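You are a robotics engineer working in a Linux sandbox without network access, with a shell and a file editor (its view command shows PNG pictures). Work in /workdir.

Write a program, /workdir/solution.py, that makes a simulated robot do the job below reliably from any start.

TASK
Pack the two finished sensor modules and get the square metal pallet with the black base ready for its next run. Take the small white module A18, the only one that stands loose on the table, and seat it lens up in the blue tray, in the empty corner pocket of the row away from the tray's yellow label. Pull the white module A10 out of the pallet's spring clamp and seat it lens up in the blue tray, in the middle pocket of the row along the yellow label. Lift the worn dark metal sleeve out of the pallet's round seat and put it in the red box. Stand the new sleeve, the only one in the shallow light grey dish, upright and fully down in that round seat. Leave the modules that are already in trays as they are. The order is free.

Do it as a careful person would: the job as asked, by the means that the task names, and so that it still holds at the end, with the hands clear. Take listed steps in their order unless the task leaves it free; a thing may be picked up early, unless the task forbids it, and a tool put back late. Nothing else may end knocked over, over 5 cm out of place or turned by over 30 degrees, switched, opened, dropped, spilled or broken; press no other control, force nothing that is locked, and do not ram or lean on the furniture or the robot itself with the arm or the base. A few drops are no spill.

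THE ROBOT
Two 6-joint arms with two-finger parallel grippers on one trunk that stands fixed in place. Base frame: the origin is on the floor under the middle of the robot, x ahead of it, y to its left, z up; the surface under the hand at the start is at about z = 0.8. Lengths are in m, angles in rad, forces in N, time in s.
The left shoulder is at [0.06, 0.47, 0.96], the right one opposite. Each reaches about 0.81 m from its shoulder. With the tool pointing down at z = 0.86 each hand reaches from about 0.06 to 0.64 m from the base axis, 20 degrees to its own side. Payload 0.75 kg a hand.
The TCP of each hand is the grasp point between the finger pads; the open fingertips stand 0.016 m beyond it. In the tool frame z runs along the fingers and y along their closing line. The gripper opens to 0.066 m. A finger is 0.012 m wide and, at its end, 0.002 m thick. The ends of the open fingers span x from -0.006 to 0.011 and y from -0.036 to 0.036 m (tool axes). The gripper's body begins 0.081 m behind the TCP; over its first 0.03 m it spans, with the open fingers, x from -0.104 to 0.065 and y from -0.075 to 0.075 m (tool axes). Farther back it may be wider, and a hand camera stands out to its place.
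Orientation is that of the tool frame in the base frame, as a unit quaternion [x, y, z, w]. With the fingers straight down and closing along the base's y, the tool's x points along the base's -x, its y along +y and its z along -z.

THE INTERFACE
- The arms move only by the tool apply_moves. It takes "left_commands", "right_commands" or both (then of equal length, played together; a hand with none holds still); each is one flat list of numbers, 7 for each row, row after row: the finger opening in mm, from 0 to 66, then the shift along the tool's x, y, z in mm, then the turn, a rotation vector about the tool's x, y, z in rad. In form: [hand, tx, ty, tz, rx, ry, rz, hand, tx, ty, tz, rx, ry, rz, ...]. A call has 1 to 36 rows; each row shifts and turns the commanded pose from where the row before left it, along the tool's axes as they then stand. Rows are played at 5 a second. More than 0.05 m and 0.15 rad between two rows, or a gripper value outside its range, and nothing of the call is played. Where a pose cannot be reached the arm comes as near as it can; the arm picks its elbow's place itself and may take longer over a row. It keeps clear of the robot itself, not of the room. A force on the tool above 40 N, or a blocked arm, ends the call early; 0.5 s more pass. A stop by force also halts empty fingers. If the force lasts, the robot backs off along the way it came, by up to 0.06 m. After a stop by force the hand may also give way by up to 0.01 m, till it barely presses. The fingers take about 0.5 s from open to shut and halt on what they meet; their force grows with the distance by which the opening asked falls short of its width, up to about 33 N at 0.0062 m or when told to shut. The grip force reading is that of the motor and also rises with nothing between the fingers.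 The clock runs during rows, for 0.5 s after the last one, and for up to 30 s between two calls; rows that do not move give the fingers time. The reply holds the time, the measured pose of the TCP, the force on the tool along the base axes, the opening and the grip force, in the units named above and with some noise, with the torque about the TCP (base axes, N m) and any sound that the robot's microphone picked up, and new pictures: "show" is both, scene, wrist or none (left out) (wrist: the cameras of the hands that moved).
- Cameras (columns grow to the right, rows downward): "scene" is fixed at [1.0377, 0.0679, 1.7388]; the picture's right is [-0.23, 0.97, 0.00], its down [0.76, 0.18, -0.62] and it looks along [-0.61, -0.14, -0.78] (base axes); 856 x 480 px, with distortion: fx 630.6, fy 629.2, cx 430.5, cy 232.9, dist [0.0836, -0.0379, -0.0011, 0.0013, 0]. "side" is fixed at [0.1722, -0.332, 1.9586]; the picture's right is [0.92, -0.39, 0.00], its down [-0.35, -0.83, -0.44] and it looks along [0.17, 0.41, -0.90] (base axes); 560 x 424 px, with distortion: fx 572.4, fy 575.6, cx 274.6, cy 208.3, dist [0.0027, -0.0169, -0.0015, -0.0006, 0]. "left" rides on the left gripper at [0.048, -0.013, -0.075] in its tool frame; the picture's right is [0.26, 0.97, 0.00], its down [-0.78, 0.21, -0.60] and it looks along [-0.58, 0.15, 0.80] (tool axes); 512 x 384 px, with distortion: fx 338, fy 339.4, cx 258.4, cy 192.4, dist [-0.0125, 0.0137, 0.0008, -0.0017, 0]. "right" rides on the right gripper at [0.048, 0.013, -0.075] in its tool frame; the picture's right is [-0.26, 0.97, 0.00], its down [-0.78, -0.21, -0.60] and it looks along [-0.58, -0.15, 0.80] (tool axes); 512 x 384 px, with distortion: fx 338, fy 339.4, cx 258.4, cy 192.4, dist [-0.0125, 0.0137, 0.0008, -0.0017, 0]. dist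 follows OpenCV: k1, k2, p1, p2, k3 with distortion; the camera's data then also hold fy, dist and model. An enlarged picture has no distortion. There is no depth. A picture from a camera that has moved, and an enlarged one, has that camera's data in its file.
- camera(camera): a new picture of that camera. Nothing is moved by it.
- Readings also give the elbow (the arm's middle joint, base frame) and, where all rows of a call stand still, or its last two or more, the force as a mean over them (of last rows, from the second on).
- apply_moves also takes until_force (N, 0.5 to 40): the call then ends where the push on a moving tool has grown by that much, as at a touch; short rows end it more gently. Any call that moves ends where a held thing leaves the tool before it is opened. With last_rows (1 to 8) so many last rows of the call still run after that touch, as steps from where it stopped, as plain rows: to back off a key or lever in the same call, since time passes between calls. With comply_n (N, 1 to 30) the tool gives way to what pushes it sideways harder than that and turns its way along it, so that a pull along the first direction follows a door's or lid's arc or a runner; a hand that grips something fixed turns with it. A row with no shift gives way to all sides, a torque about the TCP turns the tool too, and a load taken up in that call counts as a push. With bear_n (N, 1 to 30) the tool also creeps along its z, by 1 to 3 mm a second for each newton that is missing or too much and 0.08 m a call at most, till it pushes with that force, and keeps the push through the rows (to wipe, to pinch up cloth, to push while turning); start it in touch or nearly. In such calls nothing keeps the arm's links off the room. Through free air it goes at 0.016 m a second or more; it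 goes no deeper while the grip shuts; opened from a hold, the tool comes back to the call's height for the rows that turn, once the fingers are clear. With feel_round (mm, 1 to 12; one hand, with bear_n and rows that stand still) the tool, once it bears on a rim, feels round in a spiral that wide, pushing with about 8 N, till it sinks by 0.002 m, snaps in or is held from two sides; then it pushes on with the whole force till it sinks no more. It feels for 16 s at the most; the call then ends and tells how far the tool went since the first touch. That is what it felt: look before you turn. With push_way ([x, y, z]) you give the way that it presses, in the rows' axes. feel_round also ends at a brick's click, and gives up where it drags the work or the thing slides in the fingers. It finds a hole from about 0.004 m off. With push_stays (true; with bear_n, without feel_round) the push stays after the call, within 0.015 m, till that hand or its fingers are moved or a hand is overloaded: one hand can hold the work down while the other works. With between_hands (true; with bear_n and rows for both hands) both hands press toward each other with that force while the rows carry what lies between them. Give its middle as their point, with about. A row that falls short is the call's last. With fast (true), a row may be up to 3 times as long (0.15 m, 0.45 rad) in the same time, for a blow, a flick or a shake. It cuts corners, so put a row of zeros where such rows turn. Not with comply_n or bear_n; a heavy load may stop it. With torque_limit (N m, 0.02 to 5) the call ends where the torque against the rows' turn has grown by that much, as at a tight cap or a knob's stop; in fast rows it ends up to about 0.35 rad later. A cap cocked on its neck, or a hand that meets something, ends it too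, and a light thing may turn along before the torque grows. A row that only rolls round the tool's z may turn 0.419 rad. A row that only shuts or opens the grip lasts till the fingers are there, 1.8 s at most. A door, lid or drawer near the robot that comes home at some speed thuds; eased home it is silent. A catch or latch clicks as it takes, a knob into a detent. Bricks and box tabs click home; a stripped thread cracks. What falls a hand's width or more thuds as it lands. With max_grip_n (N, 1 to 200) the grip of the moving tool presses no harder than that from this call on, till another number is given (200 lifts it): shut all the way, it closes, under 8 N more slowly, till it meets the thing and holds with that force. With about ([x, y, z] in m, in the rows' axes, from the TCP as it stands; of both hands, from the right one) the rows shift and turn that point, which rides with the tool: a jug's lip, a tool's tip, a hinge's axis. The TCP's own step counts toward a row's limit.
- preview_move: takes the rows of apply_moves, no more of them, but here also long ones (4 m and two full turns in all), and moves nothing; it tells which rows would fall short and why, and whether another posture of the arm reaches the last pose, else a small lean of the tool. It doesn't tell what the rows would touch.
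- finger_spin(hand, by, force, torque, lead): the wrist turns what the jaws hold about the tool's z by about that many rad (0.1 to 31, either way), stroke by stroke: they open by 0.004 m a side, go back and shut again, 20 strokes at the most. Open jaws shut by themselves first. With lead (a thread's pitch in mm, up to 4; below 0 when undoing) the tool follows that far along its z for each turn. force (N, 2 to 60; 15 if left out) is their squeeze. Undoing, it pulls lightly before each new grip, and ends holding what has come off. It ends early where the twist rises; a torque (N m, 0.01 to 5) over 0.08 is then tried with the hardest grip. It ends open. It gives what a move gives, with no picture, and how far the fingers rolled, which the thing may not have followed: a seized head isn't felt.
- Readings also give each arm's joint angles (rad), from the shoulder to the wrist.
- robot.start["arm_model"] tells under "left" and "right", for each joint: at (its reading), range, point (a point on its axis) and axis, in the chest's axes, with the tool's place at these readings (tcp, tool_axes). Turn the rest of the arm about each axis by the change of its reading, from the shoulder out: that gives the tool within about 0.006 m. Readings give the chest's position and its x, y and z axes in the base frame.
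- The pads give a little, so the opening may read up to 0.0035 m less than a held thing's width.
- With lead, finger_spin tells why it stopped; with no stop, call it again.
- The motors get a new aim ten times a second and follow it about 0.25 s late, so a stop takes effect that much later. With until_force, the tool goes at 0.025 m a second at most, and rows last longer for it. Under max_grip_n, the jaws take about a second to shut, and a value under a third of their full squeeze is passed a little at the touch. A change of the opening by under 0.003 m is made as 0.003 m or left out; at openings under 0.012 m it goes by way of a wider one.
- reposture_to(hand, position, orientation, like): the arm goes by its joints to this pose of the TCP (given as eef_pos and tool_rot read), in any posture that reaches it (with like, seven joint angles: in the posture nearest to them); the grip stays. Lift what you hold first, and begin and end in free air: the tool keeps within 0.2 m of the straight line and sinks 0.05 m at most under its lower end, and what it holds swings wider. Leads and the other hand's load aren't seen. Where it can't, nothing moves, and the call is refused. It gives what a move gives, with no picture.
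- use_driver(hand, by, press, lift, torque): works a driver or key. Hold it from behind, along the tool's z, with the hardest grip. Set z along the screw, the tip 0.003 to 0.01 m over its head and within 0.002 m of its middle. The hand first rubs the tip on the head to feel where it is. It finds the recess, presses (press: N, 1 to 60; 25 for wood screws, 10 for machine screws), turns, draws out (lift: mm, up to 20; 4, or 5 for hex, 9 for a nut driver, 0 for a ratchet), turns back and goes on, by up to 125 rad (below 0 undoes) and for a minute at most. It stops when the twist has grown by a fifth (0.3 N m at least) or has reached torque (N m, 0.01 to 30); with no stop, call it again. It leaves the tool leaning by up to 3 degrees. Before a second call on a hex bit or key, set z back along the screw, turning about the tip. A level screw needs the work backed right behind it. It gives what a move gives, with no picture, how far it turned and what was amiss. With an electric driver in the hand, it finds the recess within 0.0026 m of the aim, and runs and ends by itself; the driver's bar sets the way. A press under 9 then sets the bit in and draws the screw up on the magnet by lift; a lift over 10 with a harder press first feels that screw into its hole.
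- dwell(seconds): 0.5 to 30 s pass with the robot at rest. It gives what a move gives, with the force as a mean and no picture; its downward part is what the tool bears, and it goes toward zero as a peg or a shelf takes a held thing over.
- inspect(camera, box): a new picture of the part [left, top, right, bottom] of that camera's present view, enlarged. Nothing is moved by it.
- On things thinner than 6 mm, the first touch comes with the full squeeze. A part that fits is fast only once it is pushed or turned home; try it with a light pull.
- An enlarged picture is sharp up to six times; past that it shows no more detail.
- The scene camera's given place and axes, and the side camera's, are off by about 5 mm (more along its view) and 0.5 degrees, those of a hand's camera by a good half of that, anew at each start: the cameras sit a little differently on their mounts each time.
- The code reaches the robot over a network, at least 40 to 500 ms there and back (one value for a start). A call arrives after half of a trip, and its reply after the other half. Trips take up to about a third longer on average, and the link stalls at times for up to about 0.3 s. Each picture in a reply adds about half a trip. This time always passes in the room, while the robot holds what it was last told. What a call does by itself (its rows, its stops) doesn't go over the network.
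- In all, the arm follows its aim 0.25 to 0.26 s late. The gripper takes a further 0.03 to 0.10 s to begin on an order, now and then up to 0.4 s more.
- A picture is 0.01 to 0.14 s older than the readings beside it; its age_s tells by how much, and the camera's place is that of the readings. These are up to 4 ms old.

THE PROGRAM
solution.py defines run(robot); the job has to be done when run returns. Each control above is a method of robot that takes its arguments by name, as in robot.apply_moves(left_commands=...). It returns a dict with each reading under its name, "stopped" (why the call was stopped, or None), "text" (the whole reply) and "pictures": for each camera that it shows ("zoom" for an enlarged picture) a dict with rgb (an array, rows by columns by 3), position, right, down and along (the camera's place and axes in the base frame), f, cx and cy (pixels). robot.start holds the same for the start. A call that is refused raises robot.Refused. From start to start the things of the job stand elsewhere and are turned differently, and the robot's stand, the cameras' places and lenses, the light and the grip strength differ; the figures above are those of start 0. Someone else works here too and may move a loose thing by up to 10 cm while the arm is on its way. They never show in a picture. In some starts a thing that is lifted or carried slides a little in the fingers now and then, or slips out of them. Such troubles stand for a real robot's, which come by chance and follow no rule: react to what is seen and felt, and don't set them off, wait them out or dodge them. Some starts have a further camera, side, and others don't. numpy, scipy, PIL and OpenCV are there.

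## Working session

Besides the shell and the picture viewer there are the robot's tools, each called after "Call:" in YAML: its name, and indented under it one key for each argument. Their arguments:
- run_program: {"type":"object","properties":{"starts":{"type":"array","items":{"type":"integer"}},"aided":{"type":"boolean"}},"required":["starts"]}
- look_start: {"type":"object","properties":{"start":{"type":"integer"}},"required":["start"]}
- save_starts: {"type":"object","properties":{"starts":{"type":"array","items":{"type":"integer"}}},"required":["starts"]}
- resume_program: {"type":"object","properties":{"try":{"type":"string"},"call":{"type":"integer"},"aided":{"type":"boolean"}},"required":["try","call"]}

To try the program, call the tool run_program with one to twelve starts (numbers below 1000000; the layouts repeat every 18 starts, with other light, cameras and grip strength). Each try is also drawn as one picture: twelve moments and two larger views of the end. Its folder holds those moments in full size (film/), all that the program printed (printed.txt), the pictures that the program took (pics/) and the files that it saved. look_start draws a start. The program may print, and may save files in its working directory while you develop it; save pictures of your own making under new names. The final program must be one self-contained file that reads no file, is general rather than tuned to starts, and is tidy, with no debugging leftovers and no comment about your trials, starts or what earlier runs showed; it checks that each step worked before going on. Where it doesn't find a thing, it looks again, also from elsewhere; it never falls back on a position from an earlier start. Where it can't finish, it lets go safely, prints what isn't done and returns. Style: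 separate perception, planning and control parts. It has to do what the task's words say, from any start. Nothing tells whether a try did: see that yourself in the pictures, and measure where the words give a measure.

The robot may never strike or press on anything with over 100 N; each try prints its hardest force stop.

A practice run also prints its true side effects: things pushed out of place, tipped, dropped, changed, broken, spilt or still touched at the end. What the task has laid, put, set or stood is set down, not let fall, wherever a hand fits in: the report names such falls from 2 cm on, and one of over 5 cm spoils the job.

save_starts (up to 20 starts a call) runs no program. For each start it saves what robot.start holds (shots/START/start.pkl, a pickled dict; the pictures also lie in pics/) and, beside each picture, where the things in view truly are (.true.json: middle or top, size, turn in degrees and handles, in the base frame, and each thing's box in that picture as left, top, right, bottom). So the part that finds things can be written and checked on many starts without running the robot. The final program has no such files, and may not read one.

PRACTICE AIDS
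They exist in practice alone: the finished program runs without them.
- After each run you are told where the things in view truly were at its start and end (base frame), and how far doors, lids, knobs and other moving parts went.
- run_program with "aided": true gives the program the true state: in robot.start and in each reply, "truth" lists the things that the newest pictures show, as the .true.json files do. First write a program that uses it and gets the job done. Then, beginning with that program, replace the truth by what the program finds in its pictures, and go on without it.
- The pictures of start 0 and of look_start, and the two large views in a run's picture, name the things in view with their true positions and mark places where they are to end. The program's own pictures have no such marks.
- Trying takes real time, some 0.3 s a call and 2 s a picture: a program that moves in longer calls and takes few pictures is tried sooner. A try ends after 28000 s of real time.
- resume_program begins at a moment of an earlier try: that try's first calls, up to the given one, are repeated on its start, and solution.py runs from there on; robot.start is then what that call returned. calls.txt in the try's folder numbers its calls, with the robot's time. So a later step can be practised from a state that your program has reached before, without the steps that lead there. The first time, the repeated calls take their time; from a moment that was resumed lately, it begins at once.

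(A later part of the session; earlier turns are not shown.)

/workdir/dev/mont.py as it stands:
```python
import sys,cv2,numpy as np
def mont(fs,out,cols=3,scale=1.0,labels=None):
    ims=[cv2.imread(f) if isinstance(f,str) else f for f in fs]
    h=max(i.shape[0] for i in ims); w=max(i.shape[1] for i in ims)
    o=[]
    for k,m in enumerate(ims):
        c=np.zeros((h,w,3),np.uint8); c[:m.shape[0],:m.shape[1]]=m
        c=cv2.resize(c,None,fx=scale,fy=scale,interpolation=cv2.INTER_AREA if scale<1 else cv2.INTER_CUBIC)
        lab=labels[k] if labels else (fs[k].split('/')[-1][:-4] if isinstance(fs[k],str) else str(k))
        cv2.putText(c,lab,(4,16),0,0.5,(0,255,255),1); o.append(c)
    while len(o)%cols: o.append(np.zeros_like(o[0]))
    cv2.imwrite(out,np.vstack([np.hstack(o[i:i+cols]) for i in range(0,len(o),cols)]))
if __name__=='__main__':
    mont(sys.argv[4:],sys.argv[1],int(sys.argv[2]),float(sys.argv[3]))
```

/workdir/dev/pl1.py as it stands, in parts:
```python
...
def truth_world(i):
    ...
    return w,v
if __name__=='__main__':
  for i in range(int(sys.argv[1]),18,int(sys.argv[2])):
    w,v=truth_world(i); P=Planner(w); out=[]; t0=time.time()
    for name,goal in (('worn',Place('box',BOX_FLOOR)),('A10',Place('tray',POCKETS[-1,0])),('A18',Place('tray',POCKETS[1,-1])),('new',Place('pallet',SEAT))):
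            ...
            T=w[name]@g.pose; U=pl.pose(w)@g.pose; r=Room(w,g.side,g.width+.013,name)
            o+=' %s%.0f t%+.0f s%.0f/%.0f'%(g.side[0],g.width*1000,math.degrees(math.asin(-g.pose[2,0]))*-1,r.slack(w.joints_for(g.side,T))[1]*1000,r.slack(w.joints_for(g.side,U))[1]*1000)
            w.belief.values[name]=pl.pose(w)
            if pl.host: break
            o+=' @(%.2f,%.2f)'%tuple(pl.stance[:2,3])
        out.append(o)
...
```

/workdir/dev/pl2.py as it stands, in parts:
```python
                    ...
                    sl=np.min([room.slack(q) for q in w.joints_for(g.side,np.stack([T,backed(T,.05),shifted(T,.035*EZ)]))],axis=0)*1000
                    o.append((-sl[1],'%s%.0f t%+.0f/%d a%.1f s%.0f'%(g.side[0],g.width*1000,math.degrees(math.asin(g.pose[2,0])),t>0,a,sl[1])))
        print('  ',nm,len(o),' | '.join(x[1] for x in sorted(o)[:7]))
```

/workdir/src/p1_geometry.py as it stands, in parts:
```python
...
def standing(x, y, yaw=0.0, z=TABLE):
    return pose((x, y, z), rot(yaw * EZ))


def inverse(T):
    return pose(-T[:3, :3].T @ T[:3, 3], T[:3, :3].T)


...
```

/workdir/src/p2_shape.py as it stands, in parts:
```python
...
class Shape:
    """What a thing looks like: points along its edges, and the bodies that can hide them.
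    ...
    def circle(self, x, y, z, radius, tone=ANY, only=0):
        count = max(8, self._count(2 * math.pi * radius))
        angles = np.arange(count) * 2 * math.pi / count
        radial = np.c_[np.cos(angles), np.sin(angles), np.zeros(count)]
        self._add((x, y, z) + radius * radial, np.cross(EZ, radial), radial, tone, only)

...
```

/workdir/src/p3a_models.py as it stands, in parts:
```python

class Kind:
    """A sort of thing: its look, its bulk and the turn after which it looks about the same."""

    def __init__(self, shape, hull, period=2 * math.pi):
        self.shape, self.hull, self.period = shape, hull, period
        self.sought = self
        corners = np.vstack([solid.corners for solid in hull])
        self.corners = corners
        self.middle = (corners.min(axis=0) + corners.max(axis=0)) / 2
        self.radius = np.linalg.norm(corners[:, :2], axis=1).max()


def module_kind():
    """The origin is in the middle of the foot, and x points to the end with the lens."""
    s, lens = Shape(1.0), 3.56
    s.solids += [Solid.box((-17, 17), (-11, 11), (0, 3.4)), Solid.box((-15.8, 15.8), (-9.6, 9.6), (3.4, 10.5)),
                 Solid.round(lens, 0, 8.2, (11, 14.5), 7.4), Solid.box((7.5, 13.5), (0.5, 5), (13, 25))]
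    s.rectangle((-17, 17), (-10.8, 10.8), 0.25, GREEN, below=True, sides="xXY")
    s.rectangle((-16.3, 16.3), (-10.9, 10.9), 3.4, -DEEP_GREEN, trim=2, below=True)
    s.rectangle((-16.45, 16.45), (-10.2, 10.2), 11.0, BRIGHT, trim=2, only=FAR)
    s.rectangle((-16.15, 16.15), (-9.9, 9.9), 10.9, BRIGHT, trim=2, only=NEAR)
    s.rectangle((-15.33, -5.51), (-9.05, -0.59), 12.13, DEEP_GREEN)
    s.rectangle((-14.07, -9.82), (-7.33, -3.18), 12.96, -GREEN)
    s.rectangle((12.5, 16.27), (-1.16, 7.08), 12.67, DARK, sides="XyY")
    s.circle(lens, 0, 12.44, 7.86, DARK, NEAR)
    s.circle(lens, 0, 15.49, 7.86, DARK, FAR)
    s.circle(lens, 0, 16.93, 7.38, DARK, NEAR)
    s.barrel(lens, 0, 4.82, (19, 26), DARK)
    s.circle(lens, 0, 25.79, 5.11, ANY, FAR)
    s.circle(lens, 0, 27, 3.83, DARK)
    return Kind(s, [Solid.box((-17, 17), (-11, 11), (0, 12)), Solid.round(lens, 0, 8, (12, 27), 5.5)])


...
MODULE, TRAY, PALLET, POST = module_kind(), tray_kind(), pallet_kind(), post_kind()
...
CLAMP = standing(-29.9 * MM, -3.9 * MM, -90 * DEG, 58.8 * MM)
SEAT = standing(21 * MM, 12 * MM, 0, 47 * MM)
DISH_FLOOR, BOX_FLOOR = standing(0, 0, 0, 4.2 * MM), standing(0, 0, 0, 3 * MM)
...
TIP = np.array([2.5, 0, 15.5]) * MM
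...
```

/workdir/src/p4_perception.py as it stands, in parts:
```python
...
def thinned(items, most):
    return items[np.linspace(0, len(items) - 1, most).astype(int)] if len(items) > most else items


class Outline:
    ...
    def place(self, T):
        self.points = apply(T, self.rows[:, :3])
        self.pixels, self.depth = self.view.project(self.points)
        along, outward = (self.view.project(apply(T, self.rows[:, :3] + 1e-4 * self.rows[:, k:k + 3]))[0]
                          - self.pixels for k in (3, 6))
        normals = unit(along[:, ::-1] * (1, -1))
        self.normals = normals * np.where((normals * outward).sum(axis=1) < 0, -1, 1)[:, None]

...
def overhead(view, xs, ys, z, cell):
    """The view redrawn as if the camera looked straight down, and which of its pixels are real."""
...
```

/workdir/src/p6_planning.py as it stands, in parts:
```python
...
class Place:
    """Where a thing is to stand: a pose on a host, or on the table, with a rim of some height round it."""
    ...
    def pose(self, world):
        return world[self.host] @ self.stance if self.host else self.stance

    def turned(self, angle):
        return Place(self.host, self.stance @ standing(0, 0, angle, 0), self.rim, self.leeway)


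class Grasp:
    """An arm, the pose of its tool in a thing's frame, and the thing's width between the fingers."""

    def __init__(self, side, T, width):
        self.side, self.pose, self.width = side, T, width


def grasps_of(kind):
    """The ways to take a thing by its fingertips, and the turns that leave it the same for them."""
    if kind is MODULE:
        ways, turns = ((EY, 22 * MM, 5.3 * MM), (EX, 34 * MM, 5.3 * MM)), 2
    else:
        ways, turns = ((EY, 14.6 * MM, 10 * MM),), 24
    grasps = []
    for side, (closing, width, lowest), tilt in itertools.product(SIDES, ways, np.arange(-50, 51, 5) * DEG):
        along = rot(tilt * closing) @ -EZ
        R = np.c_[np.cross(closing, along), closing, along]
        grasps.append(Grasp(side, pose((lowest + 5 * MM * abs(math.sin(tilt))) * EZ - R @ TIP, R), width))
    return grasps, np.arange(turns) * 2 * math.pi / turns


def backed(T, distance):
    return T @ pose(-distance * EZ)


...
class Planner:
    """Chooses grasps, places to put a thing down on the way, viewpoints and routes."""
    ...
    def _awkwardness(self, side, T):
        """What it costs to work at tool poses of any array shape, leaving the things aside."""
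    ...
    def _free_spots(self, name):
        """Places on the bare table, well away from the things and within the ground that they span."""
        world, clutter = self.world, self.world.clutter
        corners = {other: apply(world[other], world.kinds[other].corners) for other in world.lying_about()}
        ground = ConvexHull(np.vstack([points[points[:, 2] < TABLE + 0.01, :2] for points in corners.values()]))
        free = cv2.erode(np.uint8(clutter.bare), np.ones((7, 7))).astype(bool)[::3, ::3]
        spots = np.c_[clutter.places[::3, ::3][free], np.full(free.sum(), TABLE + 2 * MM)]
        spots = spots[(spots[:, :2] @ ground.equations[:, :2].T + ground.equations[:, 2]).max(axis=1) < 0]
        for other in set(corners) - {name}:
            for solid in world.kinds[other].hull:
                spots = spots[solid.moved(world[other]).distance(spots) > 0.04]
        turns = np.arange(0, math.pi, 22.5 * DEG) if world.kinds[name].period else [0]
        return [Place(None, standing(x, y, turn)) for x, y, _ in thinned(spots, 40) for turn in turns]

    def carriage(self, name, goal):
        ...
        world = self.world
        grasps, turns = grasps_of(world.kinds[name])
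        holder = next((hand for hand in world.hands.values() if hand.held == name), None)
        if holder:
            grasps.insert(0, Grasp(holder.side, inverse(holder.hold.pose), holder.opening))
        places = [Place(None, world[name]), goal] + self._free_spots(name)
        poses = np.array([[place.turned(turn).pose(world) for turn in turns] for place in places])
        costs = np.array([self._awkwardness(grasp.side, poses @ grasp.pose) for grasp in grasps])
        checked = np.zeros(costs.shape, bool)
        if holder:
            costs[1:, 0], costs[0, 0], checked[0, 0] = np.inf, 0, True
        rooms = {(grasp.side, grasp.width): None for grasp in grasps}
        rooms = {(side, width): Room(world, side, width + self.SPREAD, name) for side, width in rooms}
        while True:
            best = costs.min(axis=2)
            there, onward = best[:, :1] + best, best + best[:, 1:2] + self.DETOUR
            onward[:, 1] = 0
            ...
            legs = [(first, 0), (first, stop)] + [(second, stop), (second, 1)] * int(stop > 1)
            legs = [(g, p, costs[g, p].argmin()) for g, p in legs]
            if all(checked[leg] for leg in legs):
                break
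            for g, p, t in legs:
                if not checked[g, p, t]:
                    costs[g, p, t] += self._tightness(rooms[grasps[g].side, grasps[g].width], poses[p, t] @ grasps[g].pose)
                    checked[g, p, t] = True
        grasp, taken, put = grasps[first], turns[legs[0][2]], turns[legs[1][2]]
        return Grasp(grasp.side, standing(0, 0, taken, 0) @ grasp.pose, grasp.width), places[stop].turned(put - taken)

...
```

View /workdir/v/a.png

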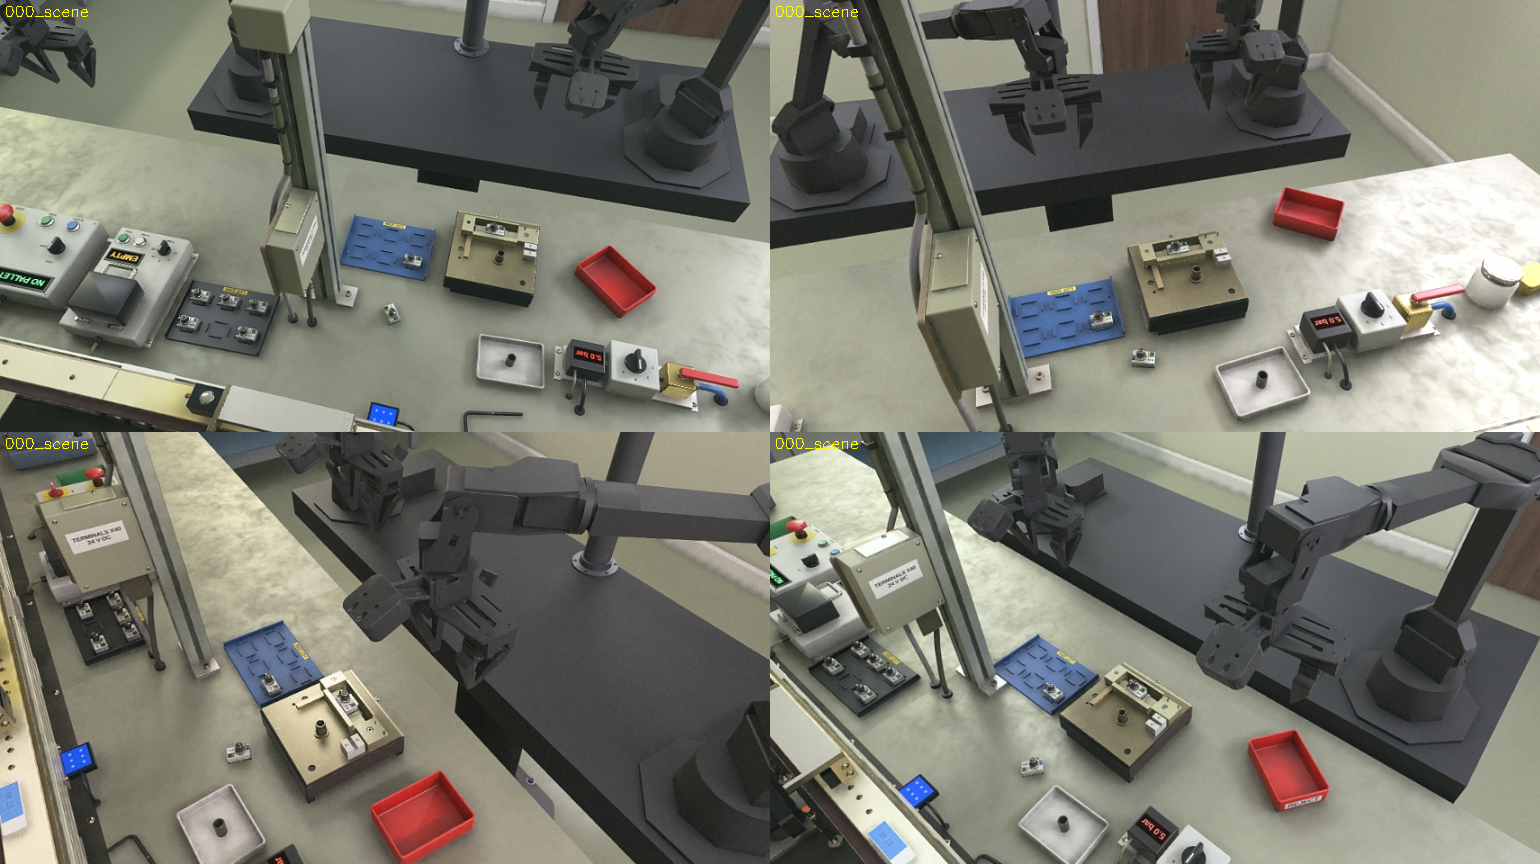

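```bash
cd /workdir && python3 - <<'E'
p='/workdir/src/p6_planning.py'
s=open(p).read()
a=s.index('class Grasp:'); b=s.index('def backed(')
s=s[:a]+'''class Grasp:
    """An arm, the pose of its tool in a thing's frame, and the thing's width between the fingers."""

    def __init__(self, side, T, width, cost=0.0):
        self.side, self.pose, self.width, self.cost = side, T, width, cost


def grasps_of(kind):
    """The ways to take a thing with the fingertips: a module by its body or, at need, by its lens tube."""
    if kind is MODULE:
        ways = [(turn, (0, 0, 5.3), 34 if turn % 180 else 22, 0) for turn in range(0, 360, 90)]
        ways += [(turn, (LENS, 0, 19), 9.6, 3) for turn in range(0, 360, 20)]
    else:
        ways = [(0, (0, 0, 10), 14.6, 0)]
    grasps = []
    for side, (turn, lowest, width, cost), tilt in itertools.product(SIDES, ways, np.arange(-50, 51, 5) * DEG):
        R = rot(turn * DEG * EZ) @ rot(tilt * EY) @ POINTING_DOWN
        tip = (lowest + 5 * abs(math.sin(tilt)) * EZ) * MM
        grasps.append(Grasp(side, pose(tip - R @ TIP, R), width * MM, cost))
    return grasps


'''+s[b:]
a=s.index('        turns = np.arange(0, math.pi, 22.5'); b=s.index('        checked = np.zeros')
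s=s[:a]+'''        places = [Place(None, standing(x, y)) for x, y, _ in thinned(spots, 24)] + [Place("pallet", PALLET_TOP)]
        turns = np.arange(0, 360, 30) * DEG if world.kinds[name].period else [0]
        return [place.turned(turn) for place in places for turn in turns]

    def carriage(self, name, goal):
        """The next grasp for a thing, and where to put it with that: at the goal, or where it can be taken anew."""
        world = self.world
        grasps = grasps_of(world.kinds[name])
        holder = next((hand for hand in world.hands.values() if hand.held == name), None)
        if holder:
            grasps.insert(0, Grasp(holder.side, inverse(holder.hold.pose), holder.opening))
        places = [Place(None, world[name]), goal] + self._free_spots(name)
        if world.kinds[name].period:
            turns = np.array([(0, math.pi * (place is goal)) for place in places])
        else:
            turns = np.tile(np.arange(0, 360, 15) * DEG, (len(places), 1))
        poses = np.array([[place.turned(turn).pose(world) for turn in row] for place, row in zip(places, turns)])
        costs = np.full((len(grasps),) + turns.shape, np.inf)
        for grasp, row in zip(grasps, costs):
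            row[:2] = self._awkwardness(grasp.side, poses[:2] @ grasp.pose) + grasp.cost
            if np.isfinite(row).any() or holder and grasp is grasps[0]:
                row[2:] = self._awkwardness(grasp.side, poses[2:] @ grasp.pose) + grasp.cost
'''+s[b:]
s=s.replace("grasps[first], turns[legs[0][2]], turns[legs[1][2]]","grasps[first], turns[legs[0][1:]], turns[legs[1][1:]]")
open(p,'w').write(s)
p='/workdir/src/p3a_models.py'
s=open(p).read()
s=s.replace("s, lens = Shape(1.0), 3.56","s, lens = Shape(1.0), LENS").replace("\n\nclass Kind:","\n\nLENS = 3.56\n\n\nclass Kind:",1)
s=s.replace("SEAT = standing(21 * MM, 12 * MM, 0, 47 * MM)","SEAT, PALLET_TOP = standing(21 * MM, 12 * MM, 0, 47 * MM), standing(55 * MM, -28 * MM, 0, 47 * MM)")
open(p,'w').write(s)
p='/workdir/dev/pl1.py'
s=open(p).read()
s=s.replace("if pl.host: break","if pl.host==goal.host and np.allclose(pl.stance[:3,3],goal.stance[:3,3]): break").replace("o+=' @(%.2f,%.2f)'%tuple(pl.stance[:2,3])","o+=' @(%.2f,%.2f)'%tuple(pl.pose(w)[:2,3])+(pl.host or '')").replace("math.asin(-g.pose[2,0]))*-1","math.asin(g.pose[2,0]))")
s=s.replace("    w,v=truth_world(i); P=Planner(w);","    w,v=truth_world(i); P=Planner(w); cv2.imwrite(f'/tmp/cl{i}.png',cmap(w,P,v));")
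s=s.replace("if __name__","""def cmap(w,P,v):
    f,_=overhead(v,(.15,.9),(-.7,.7),TABLE,.002); im=f.rgb[:375,:700,::-1].copy(); c=w.clutter
    up=lambda a:cv2.resize(np.float32(a),(700,375),interpolation=0)
    im[...,1]=np.clip(im[...,1]+up(c.bare)*40,0,255); im[...,2]=np.clip(im[...,2]+up(c.heights)*1800,0,255)
    for s in P._free_spots('new'): cv2.circle(im,tuple(((s.pose(w)[:2,3]-(.15,-.7))/.002).astype(int)[::-1].tolist()),3,(255,0,0),-1)
    return im
if __name__""")
open(p,'w').write(s)
E
cd dev && export OMP_NUM_THREADS=1 && (timeout 500 python3 pl1.py 0 2 > /tmp/o0 2>&1 & timeout 500 python3 pl1.py 1 2 > /tmp/o1 2>&1; wait; cat /tmp/o0 /tmp/o1 | sort -n | cut -d'|' -f1-4 | sed 's/worn:[^|]*|//' ); python3 mont.py ../v/a.png 2 1 /tmp/cl{0,7,10,5,14,15}.png
```

```text
0  A10: l34 t+30 s6/11 | A18: r10 t+35 s23/19 | new: l15 t-15 s14/9 spots 13 7s
1  A10: l34 t+15 s8/13 | A18: l10 t-35 s27/22 | new: l15 t+0 s16/11 spots 25 8s
2  A10: l34 t+15 s8/13 | A18: r22 t+25 s16/12 | new: l15 t+0 s16/11 spots 25 9s
3  A10: l34 t+10 s8/14 | A18: r22 t-20 s15/11 | new: l15 t+0 s16/11 spots 22 6s
4  A10: l34 t+10 s8/14 | A18: r10 t-20 s11/20 | new: l15 t+0 s12/11 spots 25 8s
5  A10: l34 t+25 s7/12 | A18: l22 t-25 s11/11 @(0.52,-0.00) r34 t+25 s8/7 | new: l15 t-10 s15/11 spots 18 10s
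6  A10: l34 t+0 s8/13 | A18: r34 t+25 s11/7 | new: l15 t+0 s16/11 spots 25 9s
7  A10: l10 t-30 s19/24 | A18: r10 t-45 s5/16 | new: l15 t+30 s9/9 spots 25 6s
8  A10: l34 t+10 s8/14 | A18: r10 t+30 s6/20 | new: l15 t+0 s16/11 spots 25 10s
9  A10: l34 t+20 s7/12 | A18: r10 t-25 s10/19 | new: l15 t-5 s16/9 spots 18 14s
10  A10: l34 t+25 s7/12 | A18: l10 t-40 s5/13 | new: l15 t-15 s14/9 spots 22 6s
11  A10: r34 t+0 s8/13 | A18: r34 t-25 s15/6 | new: r15 t-35 s10/7 spots 16 4s
12  A10: l34 t+10 s8/14 | A18: r22 t-10 s10/12 | new: l15 t+0 s16/11 spots 25 10s
13  A10: r34 t+15 s8/13 | A18: r22 t+0 s17/13 | new: l15 t-5 s16/9 spots 25 10s
14  A10: r10 t-25 s18/24 | A18: r10 t-35 s0/17 | new: l15 t-25 s14/10 spots 16 7s
15  A10: r34 t+0 s8/13 | A18: r34 t-30 s11/5 | new: r15 t-35 s10/13 spots 25 6s
16  A10: l34 t+15 s8/13 | A18: r34 t+35 s4/5 | new: l15 t-15 s16/9 spots 22 6s
17  A10: r34 t+20 s7/12 | A18: r34 t+30 s4/6 | new: l15 t+35 s9/7 spots 25 5s
```

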